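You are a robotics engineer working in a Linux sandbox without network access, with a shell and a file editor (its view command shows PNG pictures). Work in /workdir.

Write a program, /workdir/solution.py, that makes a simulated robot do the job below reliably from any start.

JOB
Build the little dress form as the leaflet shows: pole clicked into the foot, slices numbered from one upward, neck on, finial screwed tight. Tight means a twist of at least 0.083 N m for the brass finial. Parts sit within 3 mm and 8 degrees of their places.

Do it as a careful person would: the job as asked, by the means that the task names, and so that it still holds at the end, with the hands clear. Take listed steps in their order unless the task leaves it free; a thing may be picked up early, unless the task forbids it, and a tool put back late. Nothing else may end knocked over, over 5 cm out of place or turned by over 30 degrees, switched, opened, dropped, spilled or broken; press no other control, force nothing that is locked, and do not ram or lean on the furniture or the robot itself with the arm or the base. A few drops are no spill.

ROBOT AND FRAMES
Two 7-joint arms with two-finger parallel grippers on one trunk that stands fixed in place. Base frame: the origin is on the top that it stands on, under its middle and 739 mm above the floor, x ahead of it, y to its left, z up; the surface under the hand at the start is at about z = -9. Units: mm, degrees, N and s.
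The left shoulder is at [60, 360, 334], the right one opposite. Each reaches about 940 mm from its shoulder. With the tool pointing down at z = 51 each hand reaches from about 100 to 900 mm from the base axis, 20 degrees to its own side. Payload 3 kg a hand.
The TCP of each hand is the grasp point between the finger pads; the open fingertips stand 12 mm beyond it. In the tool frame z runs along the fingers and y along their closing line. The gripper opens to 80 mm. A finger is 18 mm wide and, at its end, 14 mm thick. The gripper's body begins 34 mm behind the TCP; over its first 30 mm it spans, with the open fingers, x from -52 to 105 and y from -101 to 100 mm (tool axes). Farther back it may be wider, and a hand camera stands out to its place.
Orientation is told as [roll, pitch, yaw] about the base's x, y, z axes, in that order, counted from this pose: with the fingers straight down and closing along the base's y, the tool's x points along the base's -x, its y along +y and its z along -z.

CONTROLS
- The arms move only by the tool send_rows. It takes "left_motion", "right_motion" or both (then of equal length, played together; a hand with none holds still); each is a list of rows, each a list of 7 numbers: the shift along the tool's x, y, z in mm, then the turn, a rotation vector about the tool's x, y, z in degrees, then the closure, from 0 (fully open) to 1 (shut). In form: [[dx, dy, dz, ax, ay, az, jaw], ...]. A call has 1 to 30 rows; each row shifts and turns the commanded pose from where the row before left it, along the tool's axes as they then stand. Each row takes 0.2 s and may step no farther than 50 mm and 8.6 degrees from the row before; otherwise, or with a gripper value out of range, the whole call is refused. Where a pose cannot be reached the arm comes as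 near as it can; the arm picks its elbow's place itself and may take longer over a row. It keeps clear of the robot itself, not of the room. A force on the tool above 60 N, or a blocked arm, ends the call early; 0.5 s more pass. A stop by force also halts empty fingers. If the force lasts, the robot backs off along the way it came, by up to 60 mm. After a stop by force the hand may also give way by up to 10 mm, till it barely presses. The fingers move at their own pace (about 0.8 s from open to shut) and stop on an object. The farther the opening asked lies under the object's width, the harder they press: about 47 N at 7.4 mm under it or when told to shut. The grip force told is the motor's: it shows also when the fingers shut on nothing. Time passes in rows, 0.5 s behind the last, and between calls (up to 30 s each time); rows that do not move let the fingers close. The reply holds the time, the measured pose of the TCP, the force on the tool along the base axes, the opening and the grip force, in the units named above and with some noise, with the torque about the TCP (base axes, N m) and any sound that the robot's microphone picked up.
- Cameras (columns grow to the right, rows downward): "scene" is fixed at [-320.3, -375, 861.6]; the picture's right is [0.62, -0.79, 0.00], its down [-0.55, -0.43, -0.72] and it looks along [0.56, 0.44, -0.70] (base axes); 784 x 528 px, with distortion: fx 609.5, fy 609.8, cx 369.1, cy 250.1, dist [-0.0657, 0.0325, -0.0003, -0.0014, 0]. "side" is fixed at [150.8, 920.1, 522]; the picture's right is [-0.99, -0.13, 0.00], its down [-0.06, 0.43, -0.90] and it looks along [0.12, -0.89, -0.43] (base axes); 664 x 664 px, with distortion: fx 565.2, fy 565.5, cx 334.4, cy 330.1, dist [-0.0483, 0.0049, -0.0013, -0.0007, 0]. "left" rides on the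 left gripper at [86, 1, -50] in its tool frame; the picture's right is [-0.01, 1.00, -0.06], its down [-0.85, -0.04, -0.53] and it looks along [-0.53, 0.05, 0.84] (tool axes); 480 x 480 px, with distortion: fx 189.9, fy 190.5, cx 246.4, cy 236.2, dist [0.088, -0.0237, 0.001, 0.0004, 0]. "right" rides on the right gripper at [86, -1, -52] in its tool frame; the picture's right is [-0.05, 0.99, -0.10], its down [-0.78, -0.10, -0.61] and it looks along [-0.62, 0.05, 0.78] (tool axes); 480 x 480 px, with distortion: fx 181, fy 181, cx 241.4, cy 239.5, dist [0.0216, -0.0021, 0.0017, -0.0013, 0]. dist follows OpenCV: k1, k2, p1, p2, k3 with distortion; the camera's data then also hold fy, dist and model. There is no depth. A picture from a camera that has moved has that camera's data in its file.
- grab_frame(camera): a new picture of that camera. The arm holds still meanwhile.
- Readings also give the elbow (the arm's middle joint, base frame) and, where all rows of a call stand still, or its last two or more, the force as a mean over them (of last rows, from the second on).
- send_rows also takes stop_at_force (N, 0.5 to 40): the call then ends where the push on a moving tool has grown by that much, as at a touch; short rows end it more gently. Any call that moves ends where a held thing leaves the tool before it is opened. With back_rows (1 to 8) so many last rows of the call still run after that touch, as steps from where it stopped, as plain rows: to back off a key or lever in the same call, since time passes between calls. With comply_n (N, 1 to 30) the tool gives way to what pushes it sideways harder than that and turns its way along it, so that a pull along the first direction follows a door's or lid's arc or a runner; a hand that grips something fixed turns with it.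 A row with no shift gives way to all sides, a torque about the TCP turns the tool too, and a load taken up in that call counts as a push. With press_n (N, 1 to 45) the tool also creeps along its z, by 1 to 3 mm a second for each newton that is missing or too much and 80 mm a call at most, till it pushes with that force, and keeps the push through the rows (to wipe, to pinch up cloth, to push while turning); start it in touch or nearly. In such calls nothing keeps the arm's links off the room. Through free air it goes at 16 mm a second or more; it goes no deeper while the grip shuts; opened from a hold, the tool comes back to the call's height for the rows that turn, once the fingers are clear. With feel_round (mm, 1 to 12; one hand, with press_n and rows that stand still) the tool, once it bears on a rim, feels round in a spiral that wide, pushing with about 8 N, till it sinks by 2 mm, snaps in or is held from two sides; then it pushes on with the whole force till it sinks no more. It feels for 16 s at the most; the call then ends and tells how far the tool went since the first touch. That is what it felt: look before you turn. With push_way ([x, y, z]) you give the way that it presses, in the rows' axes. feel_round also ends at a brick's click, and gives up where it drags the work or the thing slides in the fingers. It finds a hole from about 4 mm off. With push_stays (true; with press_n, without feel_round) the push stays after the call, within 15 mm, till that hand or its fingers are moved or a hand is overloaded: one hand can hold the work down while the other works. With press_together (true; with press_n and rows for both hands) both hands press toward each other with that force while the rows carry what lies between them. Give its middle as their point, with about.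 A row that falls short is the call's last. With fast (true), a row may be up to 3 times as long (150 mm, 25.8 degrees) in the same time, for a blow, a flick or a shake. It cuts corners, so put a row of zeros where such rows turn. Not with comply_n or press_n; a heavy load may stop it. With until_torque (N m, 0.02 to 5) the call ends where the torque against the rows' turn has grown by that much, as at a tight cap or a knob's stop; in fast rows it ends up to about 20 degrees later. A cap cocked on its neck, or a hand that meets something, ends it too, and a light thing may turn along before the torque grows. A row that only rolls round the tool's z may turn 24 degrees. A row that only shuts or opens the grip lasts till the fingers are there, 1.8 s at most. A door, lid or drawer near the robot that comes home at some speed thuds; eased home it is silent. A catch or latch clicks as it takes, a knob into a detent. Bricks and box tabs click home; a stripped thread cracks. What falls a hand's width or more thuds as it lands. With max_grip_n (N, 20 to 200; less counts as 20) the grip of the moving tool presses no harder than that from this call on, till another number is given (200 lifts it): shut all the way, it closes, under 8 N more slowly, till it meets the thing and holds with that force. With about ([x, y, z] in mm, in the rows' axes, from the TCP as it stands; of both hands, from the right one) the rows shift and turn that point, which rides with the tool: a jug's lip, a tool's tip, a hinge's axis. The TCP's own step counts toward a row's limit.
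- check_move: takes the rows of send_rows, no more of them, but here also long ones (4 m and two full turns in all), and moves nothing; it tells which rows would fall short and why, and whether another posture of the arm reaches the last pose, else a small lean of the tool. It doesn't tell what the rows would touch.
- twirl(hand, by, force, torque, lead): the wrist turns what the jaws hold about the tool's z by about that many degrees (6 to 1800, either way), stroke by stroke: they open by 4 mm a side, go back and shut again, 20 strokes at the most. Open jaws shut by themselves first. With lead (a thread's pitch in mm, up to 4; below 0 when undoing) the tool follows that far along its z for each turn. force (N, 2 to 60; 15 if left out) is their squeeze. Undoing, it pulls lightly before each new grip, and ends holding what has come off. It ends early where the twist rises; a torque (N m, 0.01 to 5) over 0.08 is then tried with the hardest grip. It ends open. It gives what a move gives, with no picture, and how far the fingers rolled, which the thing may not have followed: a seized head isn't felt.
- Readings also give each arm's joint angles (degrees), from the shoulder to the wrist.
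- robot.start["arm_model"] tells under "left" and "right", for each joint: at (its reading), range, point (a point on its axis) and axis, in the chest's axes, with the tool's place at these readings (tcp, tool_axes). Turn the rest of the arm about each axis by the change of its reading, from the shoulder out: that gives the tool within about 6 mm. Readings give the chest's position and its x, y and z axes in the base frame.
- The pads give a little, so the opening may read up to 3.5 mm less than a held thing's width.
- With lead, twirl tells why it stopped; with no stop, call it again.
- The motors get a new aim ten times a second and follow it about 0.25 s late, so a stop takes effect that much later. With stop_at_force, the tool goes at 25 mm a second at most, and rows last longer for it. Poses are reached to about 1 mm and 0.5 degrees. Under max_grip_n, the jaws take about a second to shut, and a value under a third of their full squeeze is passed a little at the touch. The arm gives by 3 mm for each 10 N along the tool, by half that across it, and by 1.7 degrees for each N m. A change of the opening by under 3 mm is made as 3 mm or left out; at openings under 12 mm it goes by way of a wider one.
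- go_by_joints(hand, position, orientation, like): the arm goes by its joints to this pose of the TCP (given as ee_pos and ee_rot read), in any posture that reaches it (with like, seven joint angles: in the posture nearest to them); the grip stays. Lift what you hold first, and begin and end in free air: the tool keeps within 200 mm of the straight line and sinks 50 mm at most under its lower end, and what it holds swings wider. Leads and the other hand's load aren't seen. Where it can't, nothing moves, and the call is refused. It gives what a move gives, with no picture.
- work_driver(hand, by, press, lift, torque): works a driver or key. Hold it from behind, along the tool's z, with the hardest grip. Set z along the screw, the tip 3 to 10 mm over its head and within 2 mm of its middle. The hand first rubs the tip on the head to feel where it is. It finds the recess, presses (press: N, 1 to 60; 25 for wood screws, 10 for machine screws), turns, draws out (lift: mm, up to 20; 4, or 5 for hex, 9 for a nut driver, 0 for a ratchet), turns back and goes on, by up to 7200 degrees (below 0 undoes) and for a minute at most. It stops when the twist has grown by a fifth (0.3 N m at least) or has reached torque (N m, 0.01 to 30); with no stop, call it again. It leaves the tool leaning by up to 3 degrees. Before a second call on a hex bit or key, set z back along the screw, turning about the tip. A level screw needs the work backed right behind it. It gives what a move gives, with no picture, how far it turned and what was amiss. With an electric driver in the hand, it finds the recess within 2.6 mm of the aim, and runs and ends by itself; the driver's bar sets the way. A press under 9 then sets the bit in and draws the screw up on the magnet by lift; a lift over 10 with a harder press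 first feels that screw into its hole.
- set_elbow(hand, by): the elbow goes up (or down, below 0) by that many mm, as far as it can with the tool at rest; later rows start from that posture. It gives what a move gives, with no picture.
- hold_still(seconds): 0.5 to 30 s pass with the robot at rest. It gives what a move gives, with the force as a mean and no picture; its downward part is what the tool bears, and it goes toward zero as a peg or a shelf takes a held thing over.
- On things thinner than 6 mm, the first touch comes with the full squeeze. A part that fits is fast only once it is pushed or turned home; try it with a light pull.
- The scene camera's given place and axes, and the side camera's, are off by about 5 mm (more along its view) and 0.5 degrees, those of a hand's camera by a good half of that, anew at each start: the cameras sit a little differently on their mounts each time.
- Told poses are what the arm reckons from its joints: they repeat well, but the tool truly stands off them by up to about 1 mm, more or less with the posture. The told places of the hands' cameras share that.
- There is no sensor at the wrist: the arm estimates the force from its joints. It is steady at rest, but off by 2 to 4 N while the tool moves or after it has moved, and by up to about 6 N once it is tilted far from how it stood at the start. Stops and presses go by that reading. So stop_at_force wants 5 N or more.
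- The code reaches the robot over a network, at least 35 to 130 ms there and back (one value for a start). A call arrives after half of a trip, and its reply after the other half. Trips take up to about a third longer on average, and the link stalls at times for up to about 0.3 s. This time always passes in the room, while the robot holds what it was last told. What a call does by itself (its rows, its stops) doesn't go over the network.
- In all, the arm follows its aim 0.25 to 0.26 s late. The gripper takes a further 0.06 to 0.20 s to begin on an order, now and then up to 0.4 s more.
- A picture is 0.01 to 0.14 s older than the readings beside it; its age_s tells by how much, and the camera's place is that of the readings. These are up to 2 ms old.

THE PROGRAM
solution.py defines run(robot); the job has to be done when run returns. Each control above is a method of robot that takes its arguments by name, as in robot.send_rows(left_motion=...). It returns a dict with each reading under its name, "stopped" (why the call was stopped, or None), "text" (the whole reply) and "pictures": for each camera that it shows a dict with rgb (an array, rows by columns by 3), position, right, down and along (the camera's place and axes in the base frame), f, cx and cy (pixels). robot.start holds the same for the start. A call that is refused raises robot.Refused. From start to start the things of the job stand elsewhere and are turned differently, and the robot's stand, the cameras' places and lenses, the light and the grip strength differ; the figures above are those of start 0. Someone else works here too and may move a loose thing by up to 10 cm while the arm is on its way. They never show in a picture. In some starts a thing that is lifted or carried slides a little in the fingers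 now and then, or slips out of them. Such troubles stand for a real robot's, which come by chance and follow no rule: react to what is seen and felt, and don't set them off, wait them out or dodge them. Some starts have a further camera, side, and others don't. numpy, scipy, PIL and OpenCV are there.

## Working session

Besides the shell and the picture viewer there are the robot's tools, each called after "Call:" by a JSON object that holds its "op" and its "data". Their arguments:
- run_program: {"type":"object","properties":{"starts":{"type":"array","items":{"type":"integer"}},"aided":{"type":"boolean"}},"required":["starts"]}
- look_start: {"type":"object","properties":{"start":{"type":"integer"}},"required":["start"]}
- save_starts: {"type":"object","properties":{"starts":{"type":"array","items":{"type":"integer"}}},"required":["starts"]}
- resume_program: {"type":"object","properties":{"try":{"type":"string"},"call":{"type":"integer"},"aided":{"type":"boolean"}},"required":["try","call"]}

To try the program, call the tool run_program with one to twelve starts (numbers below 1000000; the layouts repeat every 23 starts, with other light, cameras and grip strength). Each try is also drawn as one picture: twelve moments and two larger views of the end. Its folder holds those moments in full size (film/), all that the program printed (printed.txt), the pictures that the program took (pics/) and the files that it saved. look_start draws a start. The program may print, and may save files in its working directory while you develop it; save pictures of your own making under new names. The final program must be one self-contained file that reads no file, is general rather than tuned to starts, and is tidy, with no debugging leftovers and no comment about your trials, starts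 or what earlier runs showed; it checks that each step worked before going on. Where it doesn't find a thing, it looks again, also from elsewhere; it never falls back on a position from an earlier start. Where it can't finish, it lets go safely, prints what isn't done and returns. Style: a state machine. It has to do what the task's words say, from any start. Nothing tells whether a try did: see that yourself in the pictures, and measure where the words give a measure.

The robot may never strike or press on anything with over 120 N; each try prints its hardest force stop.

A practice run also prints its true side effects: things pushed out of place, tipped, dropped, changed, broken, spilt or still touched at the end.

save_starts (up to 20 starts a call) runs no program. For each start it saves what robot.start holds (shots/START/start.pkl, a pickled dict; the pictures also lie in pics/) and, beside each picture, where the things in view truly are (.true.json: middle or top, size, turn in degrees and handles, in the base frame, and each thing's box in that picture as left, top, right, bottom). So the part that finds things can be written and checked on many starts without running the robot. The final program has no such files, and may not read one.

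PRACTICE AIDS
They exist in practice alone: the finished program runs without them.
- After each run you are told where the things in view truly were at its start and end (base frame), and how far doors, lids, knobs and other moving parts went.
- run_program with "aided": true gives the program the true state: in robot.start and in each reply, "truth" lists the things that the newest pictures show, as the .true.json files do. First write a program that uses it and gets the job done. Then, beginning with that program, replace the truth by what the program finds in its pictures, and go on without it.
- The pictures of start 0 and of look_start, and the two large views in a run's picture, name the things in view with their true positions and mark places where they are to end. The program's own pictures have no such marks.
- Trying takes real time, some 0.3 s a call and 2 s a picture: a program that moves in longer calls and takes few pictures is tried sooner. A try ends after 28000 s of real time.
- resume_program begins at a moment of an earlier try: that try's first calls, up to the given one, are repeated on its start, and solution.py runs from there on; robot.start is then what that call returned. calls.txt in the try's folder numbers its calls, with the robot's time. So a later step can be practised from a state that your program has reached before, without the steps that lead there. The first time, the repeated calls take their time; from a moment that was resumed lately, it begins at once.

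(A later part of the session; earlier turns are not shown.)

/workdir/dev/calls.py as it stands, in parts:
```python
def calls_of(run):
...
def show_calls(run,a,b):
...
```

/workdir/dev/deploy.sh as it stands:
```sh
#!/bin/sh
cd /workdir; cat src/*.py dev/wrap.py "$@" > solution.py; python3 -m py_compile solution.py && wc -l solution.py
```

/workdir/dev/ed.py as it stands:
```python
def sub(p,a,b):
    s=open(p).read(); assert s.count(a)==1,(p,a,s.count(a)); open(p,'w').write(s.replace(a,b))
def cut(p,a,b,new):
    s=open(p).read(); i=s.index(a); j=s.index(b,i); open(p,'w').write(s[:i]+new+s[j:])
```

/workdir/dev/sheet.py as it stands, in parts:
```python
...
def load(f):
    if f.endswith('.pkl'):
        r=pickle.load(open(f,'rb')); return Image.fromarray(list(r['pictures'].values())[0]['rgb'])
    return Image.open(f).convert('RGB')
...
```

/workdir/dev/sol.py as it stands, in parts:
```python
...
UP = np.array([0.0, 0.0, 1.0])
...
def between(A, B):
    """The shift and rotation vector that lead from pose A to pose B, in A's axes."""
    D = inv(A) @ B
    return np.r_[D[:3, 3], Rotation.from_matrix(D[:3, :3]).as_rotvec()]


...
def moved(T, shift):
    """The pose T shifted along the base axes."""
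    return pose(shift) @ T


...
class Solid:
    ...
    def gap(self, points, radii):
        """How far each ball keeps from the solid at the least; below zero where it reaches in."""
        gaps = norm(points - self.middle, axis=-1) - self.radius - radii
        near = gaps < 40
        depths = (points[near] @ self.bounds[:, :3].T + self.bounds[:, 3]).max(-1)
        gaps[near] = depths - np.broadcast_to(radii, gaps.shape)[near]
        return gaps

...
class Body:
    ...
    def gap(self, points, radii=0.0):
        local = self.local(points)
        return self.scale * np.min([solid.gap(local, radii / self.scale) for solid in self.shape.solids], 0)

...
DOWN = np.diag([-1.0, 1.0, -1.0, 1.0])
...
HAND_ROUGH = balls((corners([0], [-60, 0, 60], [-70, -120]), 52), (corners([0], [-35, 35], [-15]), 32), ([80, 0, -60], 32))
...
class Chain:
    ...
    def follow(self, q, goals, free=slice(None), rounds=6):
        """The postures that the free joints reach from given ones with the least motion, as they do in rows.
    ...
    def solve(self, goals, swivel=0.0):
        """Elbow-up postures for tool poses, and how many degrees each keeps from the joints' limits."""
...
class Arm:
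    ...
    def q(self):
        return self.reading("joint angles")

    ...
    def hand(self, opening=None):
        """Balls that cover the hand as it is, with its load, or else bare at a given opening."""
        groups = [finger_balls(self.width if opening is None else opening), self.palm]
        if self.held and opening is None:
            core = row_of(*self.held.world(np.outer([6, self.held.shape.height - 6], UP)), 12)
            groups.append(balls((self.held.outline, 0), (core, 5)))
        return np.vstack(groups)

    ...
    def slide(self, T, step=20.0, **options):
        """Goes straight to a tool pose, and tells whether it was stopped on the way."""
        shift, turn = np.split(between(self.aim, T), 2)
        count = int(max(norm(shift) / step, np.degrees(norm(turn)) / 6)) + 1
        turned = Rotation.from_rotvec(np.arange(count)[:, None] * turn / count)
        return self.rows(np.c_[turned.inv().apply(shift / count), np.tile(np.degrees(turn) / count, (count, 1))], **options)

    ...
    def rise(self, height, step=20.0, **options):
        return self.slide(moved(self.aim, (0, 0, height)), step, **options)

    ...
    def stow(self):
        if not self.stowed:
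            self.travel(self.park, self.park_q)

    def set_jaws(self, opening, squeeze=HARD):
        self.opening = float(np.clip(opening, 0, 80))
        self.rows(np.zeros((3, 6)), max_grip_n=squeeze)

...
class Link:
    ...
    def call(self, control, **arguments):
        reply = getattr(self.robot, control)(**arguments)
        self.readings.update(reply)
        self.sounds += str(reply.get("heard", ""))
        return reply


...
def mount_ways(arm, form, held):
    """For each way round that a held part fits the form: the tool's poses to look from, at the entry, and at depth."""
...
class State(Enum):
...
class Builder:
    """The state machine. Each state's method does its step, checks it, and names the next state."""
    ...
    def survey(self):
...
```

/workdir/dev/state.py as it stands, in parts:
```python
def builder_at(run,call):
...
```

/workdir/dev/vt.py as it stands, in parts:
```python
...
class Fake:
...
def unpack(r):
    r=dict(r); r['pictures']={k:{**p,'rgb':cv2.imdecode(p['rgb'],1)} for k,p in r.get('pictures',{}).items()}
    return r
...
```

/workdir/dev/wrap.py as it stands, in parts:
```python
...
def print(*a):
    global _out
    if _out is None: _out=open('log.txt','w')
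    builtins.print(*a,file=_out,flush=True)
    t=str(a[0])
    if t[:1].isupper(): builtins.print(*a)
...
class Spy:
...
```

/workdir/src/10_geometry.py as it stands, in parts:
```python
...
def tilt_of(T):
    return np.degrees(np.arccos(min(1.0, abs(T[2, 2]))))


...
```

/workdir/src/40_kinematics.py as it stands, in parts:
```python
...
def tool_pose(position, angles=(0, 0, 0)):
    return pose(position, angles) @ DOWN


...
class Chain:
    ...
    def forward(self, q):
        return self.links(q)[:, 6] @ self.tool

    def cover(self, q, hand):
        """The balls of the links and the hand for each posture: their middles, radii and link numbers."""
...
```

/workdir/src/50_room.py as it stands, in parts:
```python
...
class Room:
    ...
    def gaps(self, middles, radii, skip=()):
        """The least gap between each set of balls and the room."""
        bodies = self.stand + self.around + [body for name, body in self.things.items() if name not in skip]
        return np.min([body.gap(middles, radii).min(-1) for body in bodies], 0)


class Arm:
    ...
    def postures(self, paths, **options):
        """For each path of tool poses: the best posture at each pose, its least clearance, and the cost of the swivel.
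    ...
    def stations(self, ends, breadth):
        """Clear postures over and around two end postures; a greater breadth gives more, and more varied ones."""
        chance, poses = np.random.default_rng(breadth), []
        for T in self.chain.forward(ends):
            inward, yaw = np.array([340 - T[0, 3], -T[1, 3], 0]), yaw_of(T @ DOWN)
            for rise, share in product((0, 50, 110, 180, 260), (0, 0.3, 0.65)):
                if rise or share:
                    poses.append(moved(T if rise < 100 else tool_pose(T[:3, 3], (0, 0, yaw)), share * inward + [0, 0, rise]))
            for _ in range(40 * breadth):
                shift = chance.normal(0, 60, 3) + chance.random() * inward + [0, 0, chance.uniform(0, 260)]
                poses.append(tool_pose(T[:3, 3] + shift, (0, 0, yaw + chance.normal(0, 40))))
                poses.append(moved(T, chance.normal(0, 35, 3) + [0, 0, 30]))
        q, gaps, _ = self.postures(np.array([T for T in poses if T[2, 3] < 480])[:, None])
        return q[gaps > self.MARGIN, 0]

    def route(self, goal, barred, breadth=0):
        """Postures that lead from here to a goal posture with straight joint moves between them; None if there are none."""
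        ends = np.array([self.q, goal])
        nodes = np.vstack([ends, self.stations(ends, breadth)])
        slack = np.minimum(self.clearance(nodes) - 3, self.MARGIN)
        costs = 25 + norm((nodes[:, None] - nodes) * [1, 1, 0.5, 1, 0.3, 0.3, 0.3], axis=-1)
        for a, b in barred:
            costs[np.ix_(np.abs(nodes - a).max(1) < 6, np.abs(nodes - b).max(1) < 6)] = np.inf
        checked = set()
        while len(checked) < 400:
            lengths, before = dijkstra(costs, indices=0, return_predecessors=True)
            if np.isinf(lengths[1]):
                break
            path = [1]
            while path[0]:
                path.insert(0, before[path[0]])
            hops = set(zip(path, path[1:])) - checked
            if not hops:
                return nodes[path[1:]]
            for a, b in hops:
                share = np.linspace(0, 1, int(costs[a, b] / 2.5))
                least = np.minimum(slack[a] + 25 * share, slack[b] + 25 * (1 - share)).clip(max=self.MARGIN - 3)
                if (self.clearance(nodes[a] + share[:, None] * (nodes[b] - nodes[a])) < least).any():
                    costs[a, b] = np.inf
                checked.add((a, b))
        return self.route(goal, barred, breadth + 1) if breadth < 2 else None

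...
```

```bash
cd /workdir; ./py <<'E'
for run,c in (('087_start1158',500),('087_start1161',557),('087_start1161',548),('087_start1161',550),('087_start1161',553)):
    C=calls_of(run); B=builder_at(run,c); a=B.arm; kw=C[c][1]; r=C[c][2]
    q0=a.q; q1=np.array(kw['like']); G=tool_pose(kw['position'],kw['orientation'])
    print(run,c,q0,q1.round(),'FK like err',between(a.chain.forward(q1[None])[0],G).round(2))
    if not isinstance(r,str):
        qs=np.array(r[a.side+'_joint angles']); S=np.arange(.3,1,.01); Q=q0+(qs-q0)/S[:,None]
        e=np.array([between(T,G)*[1,1,1,57,57,57] for T in a.chain.forward(Q)]); k=norm(e,axis=1).argmin(); print('  best share',S[k].round(2),Q[k].round(),e[k].round())
    s=np.linspace(0,1,11); Q=q0+s[:,None]*(q1-q0); P=a.chain.forward(Q)[:,:3,3]; print('  z',P[:,2].round())
    m,rr,l=a.chain.cover(Q,a.hand(None)); far,near=l>=5,l<=1
    print('  own',(norm(m[:,far,None]-m[:,None,near],axis=-1)-rr[far,None]-rr[near]).min((1,2)).round(),'low',(m[...,2]-rr)[:,l>=2].min(1).round())
E
sed -n '/^class Chain/,$p' src/40_kinematics.py
```

```text
087_start1158 500 [ 51.1   0.   17.3 142.5   0.3  37.6  93.3] [ 71.  39.   0. 119. -38. 100. -12.] FK like err [-0.  0.  0.  0.  0.  0.]
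  best share 0.72 [ 56.  40.   6. 113. -15. 101. -37.] [ 25.  22.  -2. -30.  19. -27.]
  z [189. 165. 143. 125. 109.  97.  88.  83.  81.  83.  88.]
  own [262. 276. 289. 297. 294. 276. 265. 264. 271. 262. 251.] low [150. 125. 100.  77.  58.  42.  31.  25.  24.  30.  39.]
087_start1161 557 [ 43.4 -23.2  -0.5 168.6  45.4  12.4 -62.8] [  1.  33.   0. 135.  39.  92.   6.] FK like err [ 0. -0.  0.  0. -0.  0.]
  best share 0.69 [ 13.  18.   6. 138.  12.  76.  33.] [ -0.   4.  24. -31.  35.  -9.]
  z [222. 194. 168. 145. 125. 108.  96.  87.  82.  81.  81.]
  own [133. 152. 171. 190. 192. 191. 193. 198. 198. 182. 170.] low [207. 172. 140. 111.  86.  66.  51.  41.  37.  38.  35.]
087_start1161 548 [  36.7    8.9   -0.4  154.4  123.4   14.  -148.4] [  1.  25.   0. 138.  39.  96.  10.] FK like err [-0. -0.  0.  0.  0.  0.]
  z [ 71.  70.  71.  73.  76.  81.  87.  95. 105. 117. 131.]
  own [163. 189. 217. 233. 239. 233. 226. 222. 219. 188. 165.] low [56. 49. 43. 38. 28. 23. 23. 32. 50. 74. 85.]
087_start1161 550 [  36.4   -2.5    2.2  160.3  103.9   11.2 -126.2] [  1.  33.   0. 135.  39.  92.   6.] FK like err [ 0. -0.  0.  0. -0.  0.]
  z [121. 110. 100.  90.  82.  75.  71.  69.  70.  74.  81.]
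  own [159. 188. 208. 219. 219. 216. 214. 213. 216. 193. 170.] low [106.  89.  71.  56.  42.  26.  17.  16.  23.  32.  35.]
087_start1161 553 [ 38.4 -15.3   0.1 167.3  75.1  11.2 -96.8] [  1.  33.   0. 135.  39.  92.   6.] FK like err [ 0. -0.  0.  0. -0.  0.]
  z [172. 153. 136. 120. 106.  94.  86.  80.  78.  78.  81.]
  own [141. 159. 177. 195. 194. 195. 197. 202. 205. 186. 170.] low [156. 132. 109.  88.  72.  56.  44.  36.  34.  36.  35.]
class Chain:
    """The joints and links of one arm. Joint angles are in degrees, one posture to a row."""

    def __init__(self, model, chest):
        self.rest = np.array(model["at"], float)
        self.low, self.high = np.array(model["range"], float).T
        self.points = apply(chest, np.array(model["point"], float))
        axes = np.array(model["axis"], float) @ chest[:3, :3].T
        self.axes = axes / norm(axes, axis=1)[:, None]
        tool = pose(model["tcp"])
        tool[:3, :3] = Rotation.from_matrix(np.transpose(model["tool_axes"])).as_matrix()
        self.tool = chest @ tool
        self.shoulder = self.points[0]
        self.sense = np.sign(self.axes[0, 2])
        self.skin = self.link_balls()

    def link_balls(self):
        """Balls that cover each link at the rest posture, from the shoulder to the wrist."""
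        shoulder, _, upper, elbow, wrist, _, _ = self.points
        up, across, along, hinge, ahead, inward, _ = self.axes * self.sense
        neck = self.tool[:3, 3] - 207 * self.tool[:3, 2]
        return [
            balls((row_of(shoulder - 190 * up, shoulder - 90 * up, 3), 60),
                  (row_of(shoulder - 72 * across, shoulder + 72 * across, 5), 57)),
            balls((row_of(shoulder + 70 * along, upper - 110 * along, 4), 60)),
            balls((upper - 65 * along, 58), (row_of(elbow - 55 * hinge, elbow + 55 * hinge, 3), 57)),
            balls((row_of(wrist - 330 * ahead, wrist - 280 * ahead, 2), 58)),
            balls((row_of(wrist - 230 * ahead, wrist - 185 * ahead + 15 * inward, 2), 56),
                  (row_of(wrist - 140 * ahead + 50 * inward, wrist - 45 * ahead + 85 * inward, 4), 42),
                  (row_of(wrist + 35 * inward, wrist + 75 * inward, 2), 56)),
            balls((row_of(wrist, neck, 3), 53), (neck - 35 * self.tool[:3, 2], 50))]

    def links(self, q):
        """How each link has moved from the rest posture."""
        T, out = np.eye(4), []
        for point, axis, turn in zip(self.points, self.axes, np.radians(q - self.rest).T):
            step = np.tile(np.eye(4), (len(q), 1, 1))
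            step[:, :3, :3] = Rotation.from_rotvec(turn[:, None] * axis).as_matrix()
            step[:, :3, 3] = point - step[:, :3, :3] @ point
            T = T @ step
            out.append(T)
        return np.stack(out, 1)

    def forward(self, q):
        return self.links(q)[:, 6] @ self.tool

    def cover(self, q, hand):
        """The balls of the links and the hand for each posture: their middles, radii and link numbers."""
        links = self.links(q)
        links[:, 6] = links[:, 6] @ self.tool
        groups = [*self.skin, hand]
        middles = [apply_each(links[:, k], group[:, :3]) for k, group in enumerate(groups)]
        numbers = np.concatenate([np.full(len(group), k) for k, group in enumerate(groups)])
        return np.concatenate(middles, 1), np.vstack(groups)[:, 3], numbers

    def follow(self, q, goals, free=slice(None), rounds=6):
        """The postures that the free joints reach from given ones with the least motion, as they do in rows.

        Also tells how many degrees each keeps from the joints' limits; that is below zero where the tool misses its goal.
        """
        q, goals = np.array(q, float), np.asarray(goals)
        for _ in range(rounds):
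            links = self.links(q)
            tool = links[:, 6] @ self.tool
            turn = Rotation.from_matrix(goals[:, :3, :3] @ tool[:, :3, :3].transpose(0, 2, 1)).as_rotvec()
            miss = np.c_[goals[:, :3, 3] - tool[:, :3, 3], 300 * turn]
            axes = np.einsum("nkij,kj->nki", links[:, :, :3, :3], self.axes)
            points = np.einsum("nkij,kj->nki", links[:, :, :3, :3], self.points) + links[:, :, :3, 3]
            J = np.concatenate([np.cross(axes, tool[:, None, :3, 3] - points), 300 * axes], 2)[:, free]
            step = np.degrees(np.linalg.solve(J @ J.transpose(0, 2, 1) + 30 * np.eye(J.shape[1]), J @ miss[..., None]))[..., 0]
            q[:, free] += step / np.maximum(1, np.abs(step).max(1) / 25)[:, None]
        spare = np.minimum(q - self.low, self.high - q).min(1)
        return q, np.where(norm(miss, axis=1) < 0.5, spare, -90)

    def solve(self, goals, swivel=0.0):
        """Elbow-up postures for tool poses, and how many degrees each keeps from the joints' limits."""
        goals = np.asarray(goals)
        out = goals[:, :2, 3] - self.shoulder[:2]
        bearing = np.degrees(np.arctan2(out[:, 1], out[:, 0]))
        yaw = np.degrees(np.arctan2(-goals[:, 0, 1], goals[:, 1, 1]))
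        q = np.tile([0.0, 10, 0, 130, 0, 45, 0], (len(goals), 1))
        q[:, 0], q[:, 2], q[:, 6] = self.sense * bearing - swivel, swivel, self.sense * wrap(bearing - yaw)
        free = [0, 1, 3, 4, 5, 6]
        q, _ = self.follow(q, goals, free, 11)
        middle = (self.low[6] + self.high[6]) / 2
        q[:, 6] = middle + wrap(q[:, 6] - middle)
        return self.follow(q, goals, free, 1)
```

```bash
cd /workdir; ./py <<'E'
H=pickle.load(open('dev/hops.pkl','rb'))
G=[h for p,h in zip(H,H[1:]) if h['q1'] is not None and not h['stop'] and p['run']==h['run'] and p['i']==h['i']-1 and p['side']==h['side'] and p['q1'] is not None and p['state']==h['state']]
dq=np.array([np.abs(np.subtract(h['q1'],h['q0'])) for h in G]); dt=np.array([h['dt'] for h in G]); print(len(G))
m=dq.max(1); A=np.c_[m,np.ones(len(m))]; w=np.linalg.lstsq(A,dt,rcond=None)[0]; e=dt-A@w; print(w,np.percentile(e,[0,1,10,50,90,99,100]))
for k in np.argsort(-e)[:14]: h=G[k]; print(h['run'],h['i'],h['state'],dq[k].round(),round(dt[k],1),round(e[k],1),np.round(h['p0']),np.round(h['r0']),np.round(h['p1']),np.round(h['r1']))
import collections
R=[h for h in H if h['q1'] is None]; print(collections.Counter((h['run'],h['state']) for h in R))
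E
```

```text
1473
[0.02 0.9 ] [-0.24 -0.21 -0.16 -0.06  0.17  0.82  2.52]
085_start1165 374 set_down [ 80.  56.   1.  21.  93.  14. 182.] 7.7 2.5 [ 334. -118.  360.] [   0.   -0. -124.] [ 328. -334.   80.] [   5.   80. -124.]
087_start1161 722 set_down [ 86.  59.   1.  19.  87.  15. 190.] 7.6 2.2 [ 335. -124.  364.] [   0.    0. -117.] [ 325. -357.   84.] [  13.   83. -117.]
085_start1165 630 set_down [ 77.  32.   5.  36.  71.  29. 194.] 7.5 2.0 [469. -17. 332.] [  -0.    0. -120.] [ 333. -340.   99.] [180.  88.  67.]
085_start1165 103 set_down [ 19.   4.   7.  30. 102.  11. 206.] 7.6 1.9 [ 511. -147.  191.] [   0.    0. -161.] [ 359. -343.   75.] [  -6.   33. -134.]
087_start1158 291 set_down [ 50.  46.   1.  27.  18.  69. 109.] 4.8 1.3 [ 435. -345.  178.] [  0. -27.  48.] [ 332. -455.   89.] [ -10.   83. -102.]
087_start1158 143 set_down [ 17.  16.   0.   2.  57.  26. 165.] 6.0 1.2 [318. 109. 128.] [   0.  -27. -179.] [329.  99.  94.] [ -7.  83. -54.]
085_start1165 851 fetch [31. 28. 27.  0. 25. 25. 18.] 2.6 1.0 [ 471. -131.  229.] [  0.   0. 115.] [ 471. -131.   49.] [ -0.   0. 115.]
085_start1157 343 set_down [ 29.  34.   3.  11.   5.  58. 114.] 4.5 0.9 [337. -10. 222.] [ -0. -27. 114.] [ 272. -160.  131.] [ -3.  83. -28.]
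053_start1038 119 set_down [ 60.  43.   2.  16.  70.  39. 223.] 7.0 0.9 [484. 134. 300.] [  0.   0. -12.] [ 264. -103.  148.] [  3. -83.  18.]
068_start1122 43 fetch [31. 44.  1.  8.  8. 10.  5.] 2.8 0.9 [ 283. -188.  124.] [-5. 63. 16.] [ 480. -350.  450.] [0. 0. 0.]
087_start1158 606 set_down [ 46.  29.   0.  11.  52.  47. 130.] 4.8 0.8 [ 380. -114.  266.] [   0.   -0. -179.] [328. 138. 100.] [-125.   87.  -83.]
063_start1096 223 fetch [59. 58.  0. 18. 55. 54. 66.] 3.3 0.8 [ 393. -234.  127.] [  14.   27. -171.] [480. 350. 450.] [0. 0. 0.]
061_start1080 4 survey [ 1.  6. 19.  4.  7.  3. 18.] 2.2 0.8 [ 478. -168.  430.] [-0. -0.  0.] [ 480. -350.  450.] [0. 0. 0.]
059_start1065 4 survey [ 3.  9. 19.  6.  6.  4. 20.] 2.2 0.8 [ 490. -157.  430.] [ 0. -0. -0.] [ 480. -350.  450.] [0. 0. 0.]
Counter({('087_start1159', 'line_up'): 40, ('087_start1159', 'set_down'): 37, ('085_start1165', 'set_down'): 19, ('070_start1122', 'line_up'): 8, ('074_start1111', 'set_down'): 8, ('085_start1162', 'set_down'): 8, ('087_start1161', 'set_down'): 8, ('062_start1084', 'set_down'): 5, ('087_start1158', 'set_down'): 5, ('087_start1155', 'line_up'): 4, ('064_start1115', 'set_down'): 3, ('085_start1157', 'set_down'): 3, ('044_start1013', 'set_down'): 2, ('040_start1', 'set_down'): 1, ('051_start1034', 'set_down'): 1, ('059_start1071', 'set_down'): 1, ('062_start1094', 'set_down'): 1, ('064_start1117', 'set_down'): 1, ('085_start1157', 'fetch'): 1})
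```

```bash
cd /workdir; cat > dev/hopf.py <<'E'
H=pickle.load(open('dev/hops.pkl','rb')); from multiprocessing import Pool
from itertools import groupby
def feats(g):
    run=g[0]['run']; f=open(f'runs/{run}/log.pkl','rb'); st=unpack(pickle.load(f)[2]); B=Builder(Fake(st)); out=[]
    for h in g:
        a=B.arms[h['side']=='right']; q0=np.array(h['q0']); q1=np.array(h['q1'] if h['q1'] is not None and not h['stop'] else h['like'])
        s=np.linspace(0,1,21); Q=q0+s[:,None]*(q1-q0); F=a.chain.forward(Q); P=F[:,:3,3]
        m,r,l=a.chain.cover(Q,a.hand(50)); far,near=l>=5,l<=1
        own=(norm(m[:,far,None]-m[:,None,near],axis=-1)-r[far,None]-r[near]).min()
        hand,fore=l==6,(l>=3)&(l<=4); hf=(norm(m[:,hand,None]-m[:,None,fore],axis=-1)-r[hand,None]-r[fore]).min()
        th,sz,_=a.other.chain.cover(np.array([h['oq']]),HAND_ROUGH); oth=(cdist(m.reshape(-1,3),th[0]).reshape(21,len(r),-1)-r[:,None]-sz).min()
        stand=min(b.gap(m[:,l>=2],r[l>=2]).min() for b in B.room.stand)
        low=(m[...,2]-r)[:,l>=5].min(1); d=P[-1]-P[0]; t=((P-P[0])@d/max(d@d,1)).clip(0,1); dev=norm(P-P[0]-t[:,None]*d,axis=1).max()
        tilt=np.degrees(np.arccos(-F[:,2,2].clip(-1,1))); R=Rotation.from_matrix(F[:,:3,:3]); tot=np.degrees((R[0].inv()*R[-1]).magnitude()); path=np.degrees((R[:-1].inv()*R[1:]).magnitude()).sum()
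        out.append(dict(h,f=np.array([own,hf,oth,stand,low.min(),min(low[0],low[-1])-low.min(),dev,min(P[0,2],P[-1,2])-P[:,2].min(),tilt.max(),tilt.max()-max(tilt[0],tilt[-1]),tot,path,np.abs(q1-q0).max(),np.minimum(Q-a.chain.low,a.chain.high-Q).min()]),model=None))
    return out
H=sum(Pool(4).map(feats,[list(g) for _,g in groupby(H,lambda h:h['run'])]),[]); pickle.dump(H,open('dev/hopf.pkl','wb'))
E
./py < dev/hopf.py; ./py <<'E'
H=pickle.load(open('dev/hopf.pkl','rb')); np.set_printoptions(precision=0,linewidth=200)
print('own hf oth stand low dlow dev sink tilt dtilt tot path dq spare')
ok=np.array([h['f'] for h in H if h['q1'] is not None]); print(np.percentile(ok,[0,.1,1,50,99,99.9,100],axis=0))
seen={}
for h in H:
    if h['q1'] is None or (h['stop'] and 'left the' not in h['stop']):
        k=(h['run'],h['state']); seen[k]=seen.get(k,0)+1
        if seen[k]<3 or h['stop']: print(h['run'][:3],h['run'][9:],h['i'],h['state'][:4],h['f'],'STOP'*bool(h['stop']))
E
```

```text
multiprocessing.pool.RemoteTraceback: 
"""
Traceback (most recent call last):
  File "/tmp/t_22459.py", line 7, in feats
    run=g[0]['run']; f=open(f'runs/{run}/log.pkl','rb'); st=unpack(pickle.load(f)[2]); B=Builder(Fake(st)); out=[]
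                                                                                         ~~~~~~~^^^^^^^^^^
  File "/workdir/dev/sol.py", line 1795, in __init__
    self.arms = [Arm(side, self.link) for side in ("left", "right")]
                 ~~~^^^^^^^^^^^^^^^^^
  File "/workdir/dev/sol.py", line 1235, in __init__
    self.eye = Eye(start["pictures"][side], self.T)
                   ~~~~~~~~~~~~~~~~~^^^^^^
KeyError: 'left'
"""

The above exception was the direct cause of the following exception:

Traceback (most recent call last):
  File "/tmp/t_22459.py", line 20, in <module>
    H=sum(Pool(4).map(feats,[list(g) for _,g in groupby(H,lambda h:h['run'])]),[]); pickle.dump(H,open('dev/hopf.pkl','wb'))
          ~~~~~~~~~~~^^^^^^^^^^^^^^^^^^^^^^^^^^^^^^^^^^^^^^^^^^^^^^^^^^^^^^^^^
KeyError: 'left'
Traceback (most recent call last):
  File "/tmp/t_22472.py", line 4, in <module>
    H=pickle.load(open('dev/hopf.pkl','rb')); np.set_printoptions(precision=0,linewidth=200)
                  ~~~~^^^^^^^^^^^^^^^^^^^^^
FileNotFoundError: [Errno 2] No such file or directory: 'dev/hopf.pkl'
```

```bash
cd /workdir; sed -i 's/st=unpack(pickle.load(f)\[2\]); B=/st=unpack(pickle.load(f)[2])\n    if "left" not in st["pictures"]: return []\n    B=/' dev/hopf.py; ./py < dev/hopf.py 2>&1 | tail -3; ./py <<'E'
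H=pickle.load(open('dev/hopf.pkl','rb')); np.set_printoptions(precision=0,linewidth=200)
print('own hf oth stand low dlow dev sink tilt dtilt tot path dq spare')
ok=np.array([h['f'] for h in H if h['q1'] is not None]); print(np.percentile(ok,[0,.1,1,50,99,99.9,100],axis=0))
seen={}
for h in H:
    if h['q1'] is None or (h['stop'] and 'left the' not in h['stop']):
        k=(h['run'],h['state']); seen[k]=seen.get(k,0)+1
        if seen[k]<3 or h['stop']: print(h['run'][:3],h['run'][9:],h['i'],h['state'][:4],h['f'].round().astype(int).tolist(),'STOP'*bool(h['stop']))
E
```

```text
    raise self._value
KeyError: 'right'Traceback (most recent call last):
  File "/tmp/t_22508.py", line 4, in <module>
    H=pickle.load(open('dev/hopf.pkl','rb')); np.set_printoptions(precision=0,linewidth=200)
                  ~~~~^^^^^^^^^^^^^^^^^^^^^
FileNotFoundError: [Errno 2] No such file or directory: 'dev/hopf.pkl'
```

```bash
cd /workdir; sed -i 's/if "left" not in st\["pictures"\]/if not {"left","right"}<=set(st["pictures"]) or "arm_model" not in st/' dev/hopf.py; ./py < dev/hopf.py 2>&1 | tail -3; ./py <<'E'
H=pickle.load(open('dev/hopf.pkl','rb')); np.set_printoptions(precision=0,linewidth=200)
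print('own hf oth stand low dlow dev sink tilt dtilt tot path dq spare')
ok=np.array([h['f'] for h in H if h['q1'] is not None]); print(np.percentile(ok,[0,.1,1,50,99,99.9,100],axis=0))
seen={}
for h in H:
    if h['q1'] is None or (h['stop'] and 'left the' not in h['stop']):
        k=(h['run'],h['state']); seen[k]=seen.get(k,0)+1
        if seen[k]<3 or h['stop']: print(h['run'][:3],h['run'][9:],h['i'],h['state'][:4],h['f'].round().astype(int).tolist(),'STOP'*bool(h['stop']))
E
```

```text
own hf oth stand low dlow dev sink tilt dtilt tot path dq spare
[[ 28.  -0.  11.  -2.   7.   0.   0.   0.   0.   0.   0.   0.   1.   0.]
 [ 55.  -0.  15.  -1.  29.   0.   0.   0.   0.   0.   0.   0.   2.   2.]
 [ 85.   0.  24.  10.  46.   0.   0.   0.   0.   0.   0.   0.   5.   2.]
 [183.   1. 209.  40. 219.   0.  21.   0.  14.   0.  63.  68.  68.  14.]
 [388.  13. 462.  66. 418.   8. 142.   4.  54.   7. 180. 272. 236.  60.]
 [415.  13. 466.  76. 438.  23. 176.  25.  83.  18. 180. 360. 288.  65.]
 [417.  13. 477. 111. 439.  43. 226.  49.  92.  51. 180. 389. 310.  71.]]
040 1 325 set_ [408, 0, 51, 34, 49, 14, 39, 19, 30, 0, 176, 189, 135, 39] 
044 1013 226 set_ [166, 0, 463, 75, 64, 0, 28, 2, 22, 0, 20, 341, 227, 14] 
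044 1013 227 set_ [166, 0, 463, 55, 67, 0, 30, 0, 22, 0, 20, 341, 244, 7] 
051 1034 253 set_ [416, 0, 63, 41, 54, 9, 19, 12, 30, 0, 123, 125, 90, 27] 
059 1071 232 set_ [409, 0, 70, 41, 47, 14, 19, 18, 29, 0, 172, 194, 137, 41] 
062 1084 217 set_ [363, 0, 92, 40, 50, 9, 44, 14, 29, 0, 108, 258, 164, 41] 
062 1084 219 set_ [357, 0, 77, 41, 59, 0, 38, 3, 29, 0, 108, 258, 173, 40] 
062 1094 217 set_ [410, 0, 70, 42, 46, 15, 21, 19, 31, 0, 171, 194, 137, 41] 
064 1115 241 set_ [388, 0, 58, 30, 40, 16, 52, 19, 32, 0, 124, 243, 170, 33] 
064 1115 243 set_ [385, 0, 54, 40, 49, 6, 44, 5, 32, 0, 124, 244, 175, 33] 
064 1117 231 set_ [409, 0, 70, 40, 46, 15, 21, 19, 31, 0, 170, 195, 138, 41] 
085 1157 253 fetc [146, 1, 134, 15, 55, 0, 145, 0, 34, 25, 9, 66, 110, 9] 
085 1157 337 set_ [164, 0, 362, 40, 21, 36, 30, 2, 83, 0, 157, 167, 159, 14] 
085 1157 339 set_ [164, 0, 302, 40, 41, 43, 31, 26, 83, 0, 157, 163, 136, 21] 
085 1162 167 set_ [88, 0, 59, 40, 91, 0, 52, 0, 86, 0, 112, 274, 197, 2] 
085 1162 169 set_ [88, 0, 121, 40, 90, 1, 51, 4, 86, 0, 139, 234, 155, 2] 
085 1165 101 set_ [110, 0, 431, 48, 42, 16, 94, 11, 33, 0, 27, 335, 185, 9] 
085 1165 347 set_ [93, 0, 262, 40, 23, 29, 59, 0, 80, 0, 108, 316, 203, 2] 
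087 1155 597 line [161, 13, 255, 40, 61, 0, 24, 0, 4, 4, 0, 9, 37, 7] 
087 1155 598 line [161, 13, 227, 40, 61, 0, 38, 0, 6, 5, 0, 12, 48, 7] 
087 1158 284 set_ [155, 0, 462, 61, 27, 37, 33, 4, 83, 0, 158, 167, 151, 18] 
087 1158 285 set_ [112, 0, 462, 41, 23, 41, 21, 8, 83, 0, 158, 165, 148, 17] 
087 1158 500 set_ [251, 3, 120, 40, 41, 0, 48, 6, 83, 0, 145, 150, 105, 26] STOP
087 1159 417 set_ [175, 0, 170, 40, 17, 41, 74, 8, 83, 0, 114, 295, 206, 19] 
087 1159 419 set_ [186, 0, 179, 40, 36, 49, 78, 26, 83, 0, 114, 295, 211, 14] 
087 1159 604 line [53, 8, 384, 40, 196, 0, 113, 0, 52, 33, 20, 84, 105, 0] 
087 1159 605 line [53, 4, 341, 40, 196, 0, 100, 0, 50, 32, 20, 80, 104, 0] 
087 1161 548 set_ [163, 0, 404, 42, 22, 35, 58, 1, 83, 0, 136, 157, 158, 20] 
087 1161 550 set_ [159, 0, 379, 40, 15, 20, 58, 12, 83, 0, 136, 148, 133, 14] 
087 1161 557 set_ [133, 0, 346, 40, 35, 0, 35, 1, 83, 0, 136, 137, 79, 5] STOP
```

```bash
cd /workdir; ./py <<'E'
from scipy.optimize import least_squares
H=pickle.load(open('dev/hopf.pkl','rb'))
G=[h for p,h in zip(H,H[1:]) if h['q1'] is not None and not h['stop'] and p['run']==h['run'] and p['i']==h['i']-1 and p['side']==h['side'] and p['q1'] is not None and p['state']==h['state']]
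dq=np.array([np.abs(np.subtract(h['q1'],h['q0'])) for h in G]); dt=np.array([h['dt'] for h in G]); F=np.array([h['f'] for h in G])
L=np.array([np.hypot(norm(np.subtract(h['p1'],h['p0'])),2.3*h['f'][6]) for h in G])
X=np.c_[dq,L,F[:,11]]
mod=lambda w:(X*w[:9]).max(1)+w[9]
w=least_squares(lambda w:mod(w)-dt,[.02]*7+[.003,.015,.9],loss='soft_l1',f_scale=.1).x; e=dt-mod(w)
print(1/w[:9],w[9],np.percentile(e,[0,1,10,50,90,99,100]))
print('own hf oth stand low dlow dev sink tilt dtilt tot path dq spare')
for k in np.argsort(-np.abs(e))[:16]: h=G[k]; print(h['run'][:3],h['run'][9:],h['i'],h['state'][:4],round(dt[k],1),round(e[k],1),h['f'].round().astype(int).tolist())
print('low ones')
for k in np.argsort(F[:,4])[:16]: h=G[k]; print(h['run'][:3],h['run'][9:],h['i'],h['state'][:4],round(dt[k],1),round(e[k],1),h['f'].round().astype(int).tolist())
E
```

```text
[ 34.52  35.92  32.73  35.54  42.5   42.97  42.64 334.14 103.89] 0.800929125833195 [-0.58 -0.18 -0.09 -0.    0.13  0.81  2.62]
own hf oth stand low dlow dev sink tilt dtilt tot path dq spare
085 1165 374 set_ 7.7 2.6 [63, 0, 281, 9, 37, 0, 28, 0, 80, 0, 80, 333, 182, 6]
087 1161 722 set_ 7.6 2.3 [65, 0, 289, 10, 37, 0, 24, 0, 83, 0, 84, 340, 190, 7]
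085 1165 630 set_ 7.5 2.1 [93, 0, 187, 40, 21, 17, 57, 0, 92, 0, 92, 323, 194, 9]
085 1165 103 set_ 7.6 2.0 [125, 0, 325, 45, 57, 0, 16, 0, 33, 0, 44, 328, 206, 6]
087 1158 291 set_ 4.8 1.4 [152, 0, 462, 42, 42, 0, 35, 2, 83, 0, 158, 160, 109, 9]
087 1158 143 set_ 6.0 1.3 [345, 0, 155, 40, 23, 24, 33, 3, 83, 0, 153, 216, 165, 55]
085 1157 343 set_ 4.5 1.0 [164, 0, 288, 40, 80, 4, 33, 5, 83, 0, 157, 160, 114, 24]
053 1038 119 set_ 7.0 1.0 [302, 0, 46, 17, 43, 0, 35, 0, 83, 0, 88, 315, 223, 3]
087 1158 606 set_ 4.8 0.9 [204, 0, 100, 40, 37, 2, 41, 4, 92, 0, 155, 216, 130, 44]
085 1165 851 fetc 2.6 0.9 [267, 0, 317, 40, 38, 0, 23, 0, 6, 5, 0, 11, 31, 33]
085 1165 464 set_ 5.0 0.9 [363, 13, 31, 29, 35, 0, 83, 0, 82, 0, 171, 189, 141, 23]
061 1080 177 line 2.2 0.8 [242, 4, 149, 40, 227, 0, 7, 0, 1, 0, 1, 1, 21, 25]
063 1097 221 line 1.8 0.8 [273, 13, 192, 40, 215, 0, 1, 0, 9, 0, 0, 0, 8, 32]
059 1065 4 surv 2.2 0.8 [295, 13, 288, 67, 417, 0, 10, 0, 1, 1, 0, 2, 20, 47]
087 1158 235 fetc 2.2 0.8 [312, 3, 36, 40, 62, 0, 10, 0, 1, 1, 0, 2, 24, 42]
087 1158 434 line 2.8 0.8 [225, 11, 242, 40, 114, 0, 7, 0, 27, 0, 96, 97, 51, 25]
low ones
085 1165 630 set_ 7.5 2.1 [93, 0, 187, 40, 21, 17, 57, 0, 92, 0, 92, 323, 194, 9]
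087 1158 143 set_ 6.0 1.3 [345, 0, 155, 40, 23, 24, 33, 3, 83, 0, 153, 216, 165, 55]
087 1158 153 fetc 3.2 0.0 [319, 0, 160, 41, 25, 42, 74, 25, 83, 0, 175, 191, 102, 45]
040 2 367 set_ 3.3 0.1 [208, 13, 337, 43, 28, 15, 55, 41, 77, 0, 102, 103, 103, 19]
085 1165 336 fetc 1.2 -0.0 [91, 13, 235, 6, 29, 0, 2, 0, 28, 0, 0, 1, 18, 4]
085 1162 309 fetc 7.0 0.1 [162, 0, 239, 40, 33, 0, 112, 0, 13, 13, 0, 360, 260, 14]
087 1155 795 set_ 2.3 0.2 [91, 13, 323, 40, 33, 2, 58, 29, 81, 0, 102, 108, 52, 20]
085 1157 344 set_ 1.0 -0.0 [164, 13, 427, 67, 34, 0, 1, 0, 83, 0, 1, 1, 9, 35]
087 1159 426 set_ 1.1 0.1 [194, 13, 400, 55, 35, 0, 1, 0, 83, 0, 0, 0, 8, 31]
085 1165 464 set_ 5.0 0.9 [363, 13, 31, 29, 35, 0, 83, 0, 82, 0, 171, 189, 141, 23]
087 1155 714 set_ 3.3 0.6 [94, 0, 255, 19, 36, 0, 40, 0, 83, 0, 83, 98, 81, 4]
085 1165 374 set_ 7.7 2.6 [63, 0, 281, 9, 37, 0, 28, 0, 80, 0, 80, 333, 182, 6]
087 1161 722 set_ 7.6 2.3 [65, 0, 289, 10, 37, 0, 24, 0, 83, 0, 84, 340, 190, 7]
087 1158 606 set_ 4.8 0.9 [204, 0, 100, 40, 37, 2, 41, 4, 92, 0, 155, 216, 130, 44]
085 1165 851 fetc 2.6 0.9 [267, 0, 317, 40, 38, 0, 23, 0, 6, 5, 0, 11, 31, 33]
085 1165 474 fetc 4.2 -0.0 [357, 0, 57, 31, 38, 21, 71, 7, 82, 0, 83, 119, 147, 24]
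```

```bash
cd /workdir; ./py <<'E'
H=pickle.load(open('dev/hopf.pkl','rb'))
S=[h for h in H if (h['run'],h['i']) in (('087_start1158',291),('087_start1161',557),('085_start1165',374),('085_start1165',103),('087_start1161',550))]
S=[(h['side'],h['q0'],h['p0'],h['r0'],[round(x,1) for x in h['like']],[round(x,1) for x in h['p1']],[round(x,2) for x in h['r1']]) for h in S]
print([s[0] for s in S])
open('dev/hopx.py','w').write(f'''
HOPS={S!r}
_line=Builder.line_up
def line_up(self):
    a=self.arm; print('Arm',a.side); a.other.stow()
    def go(T,q):
        self.link.call('hold_still',seconds=.5); t=self.link.readings['clock']; q0=a.q; p0=a.T[:3,3]
        ang=Rotation.from_matrix((T@DOWN)[:3,:3]).as_euler('xyz',degrees=True)
        try: r=self.link.call('go_by_joints',hand=a.side,position=T[:3,3].tolist(),orientation=ang.tolist(),like=q.tolist())
        except self.link.robot.Refused: return 'refused'
        a.aim=a.T
        return '%.1f'%(r['clock']-t-.8-max((np.abs(a.q-q0)/[34.5,36,33,35.5,42.5,43,42.6]).max(),norm(a.T[:3,3]-p0)/334))+'!'*bool(r['stopped'])
    def put(T,q):
        a.rise(max(0,330-a.aim[2,3])); U=moved(T,max(0,330-T[2,3])*UP); go(U,a.chain.follow([q],[U],rounds=12)[0][0]); a.slide(T); go(T,q)
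    for load in (1,0):
        for s,q0,p0,r0,q1,p1,r1 in HOPS:
            out=[]
            for z in (0,50,100,180):
                A,B=moved(tool_pose(p0,r0),min(z,max(0,380-p0[2]))*UP),moved(tool_pose(p1,r1),z*UP)
                qa,qb=a.chain.follow([q0,q1],[A,B],[0,1,3,4,5,6],15)[0]
                put(A,qa); x=go(B,qb)
                if x=='refused': put(B,qb)
                out.append((z,x,go(A,qa)))
            print('Hop',load,np.round(p1),out)
        if load:
            T=tool_pose((300,-430,50)); put(T,a.chain.solve([T])[0][0]); a.set_jaws(60); a.held=None
    return State.DONE
Builder.line_up=line_up
def run(robot):
    b=Builder(Spy(robot))
    try: b.survey(); b.count=1; b.run(State.FETCH)
    except Exception: print(traceback.format_exc())
''')
E
dev/deploy.sh dev/hopx.py
```

```text
['right', 'right', 'right', 'right', 'right']
2216 solution.py
```

Call:
{"op": "run_program", "data": {"starts": [1155], "aided": true}}

```text
start 1155: the program ran to its end; ended at 788 s after 481 calls; force stops 1, the hardest at 79 N; side effects: pressed on wallx- with the arm or base; picture: runs/088_start1155/film.png
truly, at the start (base frame, mm): iron foot middle [307.0, 14.0, 25.0], turned -3.0 degrees; number one slice middle [318.0, -149.0, 5.0], turned 116.0 degrees; number two slice middle [219.0, 213.0, 4.0], turned -68.0 degrees; number three slice middle [188.0, -55.0, 5.0], turned 86.0 degrees; number four slice middle [444.0, 29.0, 5.0], turned 82.0 degrees; number five slice middle [360.0, 224.0, 5.0], turned 136.0 degrees; number six slice middle [215.0, -251.0, 5.0], turned 22.0 degrees; number seven slice middle [393.0, 142.0, 5.0], turned -112.0 degrees; number eight slice middle [418.0, -277.0, 5.0], turned -64.0 degrees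; wooden neck middle [312.0, 322.0, 6.0], turned -63.0 degrees; flat pole middle [411.0, -100.0, 85.0], turned 81.0 degrees; brass finial middle [447.0, 311.0, 12.0], turned 13.0 degrees; leaflet middle [601.0, -25.0, 125.0], turned -99.0 degrees; blue work board middle [339.0, 16.0, 7.0], turned -99.0 degrees
truly, at the end (base frame, mm): iron foot middle [307.0, 17.0, 25.0], turned -3.0 degrees; number one slice middle [325.0, -198.0, 5.0], turned -22.0 degrees; number two slice middle [219.0, 215.0, 4.0], turned -67.0 degrees; number three slice middle [188.0, -53.0, 5.0], turned 87.0 degrees; number four slice middle [444.0, 32.0, 5.0], turned 82.0 degrees; number five slice middle [360.0, 227.0, 5.0], turned 136.0 degrees; number six slice middle [216.0, -248.0, 5.0], turned 23.0 degrees; number seven slice middle [394.0, 145.0, 5.0], turned -112.0 degrees; number eight slice middle [438.0, -249.0, 5.0], turned -74.0 degrees; wooden neck middle [312.0, 325.0, 6.0], turned -63.0 degrees; flat pole middle [418.0, -97.0, 85.0], turned 81.0 degrees; brass finial middle [447.0, 314.0, 12.0], turned 13.0 degrees; leaflet middle [602.0, -26.0, 125.0], turned -99.0 degrees; blue work board middle [340.0, 20.0, 7.0], turned -99.0 degrees
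Arm right
Hop 1 [ 359. -343.   75.] [(0, '1.8', '1.9'), (50, '1.1', '1.1'), (100, 'refused', '-0.1'), (180, '-0.0', '-0.1')]
Hop 1 [ 328. -334.   80.] [(0, '2.4', '2.4'), (50, '2.0', '2.0'), (100, 'refused', '-0.1'), (180, 'refused', '-0.0')]
Hop 1 [ 332. -455.   89.] [(0, '0.5!', '0.9'), (50, '0.4!', '0.7'), (100, '0.2!', '0.4'), (180, '0.2!', '0.2')]
Hop 1 [ 314. -222.   81.] [(0, 'refused', 'refused'), (50, 'refused', '-0.1'), (100, '-0.1', '-0.1'), (180, '-0.0', '-0.1')]
Hop 1 [ 314. -222.   81.] [(0, '-0.0', '-0.0'), (50, '-0.0', '-0.0'), (100, '-0.0', '-0.0'), (180, '-0.1', '0.0')]
Hop 0 [ 359. -343.   75.] [(0, '-0.0', '-0.1'), (50, '-0.1', '0.0'), (100, '0.7!', '-0.1'), (180, '-0.1', '-0.0')]
Hop 0 [ 328. -334.   80.] [(0, '-0.1', '-0.1'), (50, '-0.1', '0.0'), (100, '1.2!', '-0.0'), (180, 'refused', '-0.1')]
Hop 0 [ 332. -455.   89.] [(0, '-0.1!', '-0.1'), (50, '0.0!', '-0.1'), (100, '-0.1!', '-0.1'), (180, '-0.0!', '-0.1')]
Hop 0 [ 314. -222.   81.] [(0, '-0.1', '-0.1'), (50, '-0.0', '-0.0'), (100, '-0.0', '-0.0'), (180, '0.0', '-0.1')]
Hop 0 [ 314. -222.   81.] [(0, '-0.1', '-0.1'), (50, '-0.0', '-0.1'), (100, '0.0', '-0.0'), (180, '-0.1', '-0.1')]
Not done: slice 1, slice 2, slice 3, slice 4, slice 5, slice 6, slice 7, slice 8, the neck, the finial
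```

```bash
cd /workdir; python3 - <<'E'
exec(open('dev/ed.py').read())
sub('src/50_room.py','''                if rise or share:
                    poses.append(moved(T if rise < 100 else tool_pose(T[:3, 3], (0, 0, yaw)), share * inward + [0, 0, rise]))
''','''                leans = [T] * bool(rise or share) + [tool_pose(T[:3, 3], (0, 0, yaw))] * int(rise > 100 and tilt_of(T) > 5)
                poses += [moved(lean, share * inward + [0, 0, rise]) for lean in leans]
''')
sub('src/50_room.py','''        for a, b in barred:
''','''        if self.held:  # on a long move that begins or ends low with a load, the robot may take a way of its own
            low = self.chain.forward(nodes)[:, 2, 3] < 165
            costs += 1000 * (low | low[:, None]) * (cdist(nodes, nodes, "chebyshev") > 45)
        for a, b in barred:
''')
E
grep -n "def tilt_of" -A4 src/10_geometry.py; ./py <<'E'
run='087_start1159'
show_calls(run,588,606)
B=builder_at(run,590); a=B.arm; a.aim=a.T
print(a.q,a.chain.low,a.chain.high,why(a,a.q[None],None))
ways=mount_ways(a,B.form,a.held); q,gaps,costs=a.postures(ways,opening=a.release); print(q[:,0].round(),gaps,costs)
for k in range(2):
    if gaps[k]>3:
        print(why(a,q[k,:1],None)); t=time.time(); r=a.route(q[k,0],[]); print(time.time()-t, None if r is None else (r.round(), a.chain.forward(r)[:,:3,3].round()))
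E
```

```text
49:def tilt_of(T):
50-    return np.degrees(np.arccos(min(1.0, abs(T[2, 2]))))
51-
52-
53-def wrap(angle, period=360):
588 fetch send_r r (2, [0.0, -0.0, -30.0, 0.0, -0.0, -0.0], 0.46)  [273.6, -214.1, 74.3] [0.2, 18.2, -112.6] F [1.3, -1.2, 0.3] Tz 0.14 w 53.0   t 1152.3
589 fetch pic {'camera': 'right'}
590 recover hold_s r  {'seconds': 1} [273.7, -213.9, 74.1] [0.2, 18.2, -112.6] F [1.2, -1.2, 0.4] Tz 0.15 w 53.0   t 1164.9
591 recover send_r r (3, [14.0, 0.0, -42.8, -0.0, -0.0, 0.0], 0.46)  [273.8, -213.9, 119.2] [0.1, 18.3, -112.5] F [-1.4, -0.4, 0.2] Tz 0.3 w 53.0   t 1166.5
592 recover hold_s r  {'seconds': 1} [273.7, -214.0, 119.3] [0.1, 18.4, -112.6] F [-1.0, -0.1, 0.0] Tz 0.3 w 53.0   t 1177.2
593 recover send_r r (3, [14.0, 0.0, -42.8, -0.0, -0.0, 0.0], 0.46)  [273.2, -214.2, 165.0] [0.1, 18.1, -112.6] F [0.7, 0.3, -1.2] Tz 0.11 w 53.0   t 1178.4
594 go_by_joints REFUSED it found no way there; nothing moved
595 go_by_joints REFUSED it found no way there; nothing moved
596 go_by_joints REFUSED it found no way there; nothing moved
597 go_by_joints REFUSED it found no way there; nothing moved
598 go_by_joints REFUSED it found no way there; nothing moved
599 go_by_joints REFUSED it found no way there; nothing moved
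600 go_by_joints REFUSED it found no way there; nothing moved
601 go_by_joints REFUSED it found no way there; nothing moved
602 recover hold_s r  {'seconds': 1} [273.3, -214.2, 164.8] [0.1, 18.1, -112.6] F [0.7, 0.3, -1.6] Tz 0.14 w 53.0   t 1192.8
603 recover send_r r (3, [14.0, 0.0, -42.8, -0.0, -0.0, 0.0], 0.46)  [273.0, -214.1, 209.6] [0.1, 18.1, -112.6] F [-0.2, -1.6, -1.5] Tz 0.2 w 53.0   t 1194.0
604 go_by_joints REFUSED it found no way there; nothing moved
605 go_by_joints REFUSED it found no way there; nothing moved
606 go_by_joints REFUSED it found no way there; nothing moved
[ 61.5  -0.9 -16.7 168.5 125.1   7.9  33. ] [-164.  -99. -164.    6. -164.  -33. -209.] [164.  99. 164. 174. 164. 179. 119.] [(35, 'form', 6, [343.0, -252.0, 131.0]), (43, 'stand', 6, [205.0, -224.0, 149.0])]
[[ 16. -29.   0. 166.  26.  40.  89.]
 [ 43.  -8.   0. 142. -14.  59. -36.]] [13.17 13.16] [0. 0.]
[(29, 'form', 6, [386.0, -199.0, 215.0]), (41, 'leaflet', 6, [403.0, -263.0, 280.0])]
120.1649079322815 None
[(29, 'form', 6, [379.0, -141.0, 215.0]), (40, 'leaflet', 6, [357.0, -131.0, 230.0])]
38.60757327079773 (array([[ 59.,  -9.,   0., 172., 117.,   3.,  55.],
       [ 53., -12.,   0., 148., -11.,  59., -27.],
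       [ 43.,  -8.,   0., 142., -14.,  59., -36.]]), array([[ 248., -184.,  103.],
       [ 301.,  -78.,  218.],
       [ 381., -104.,  229.]]))
```

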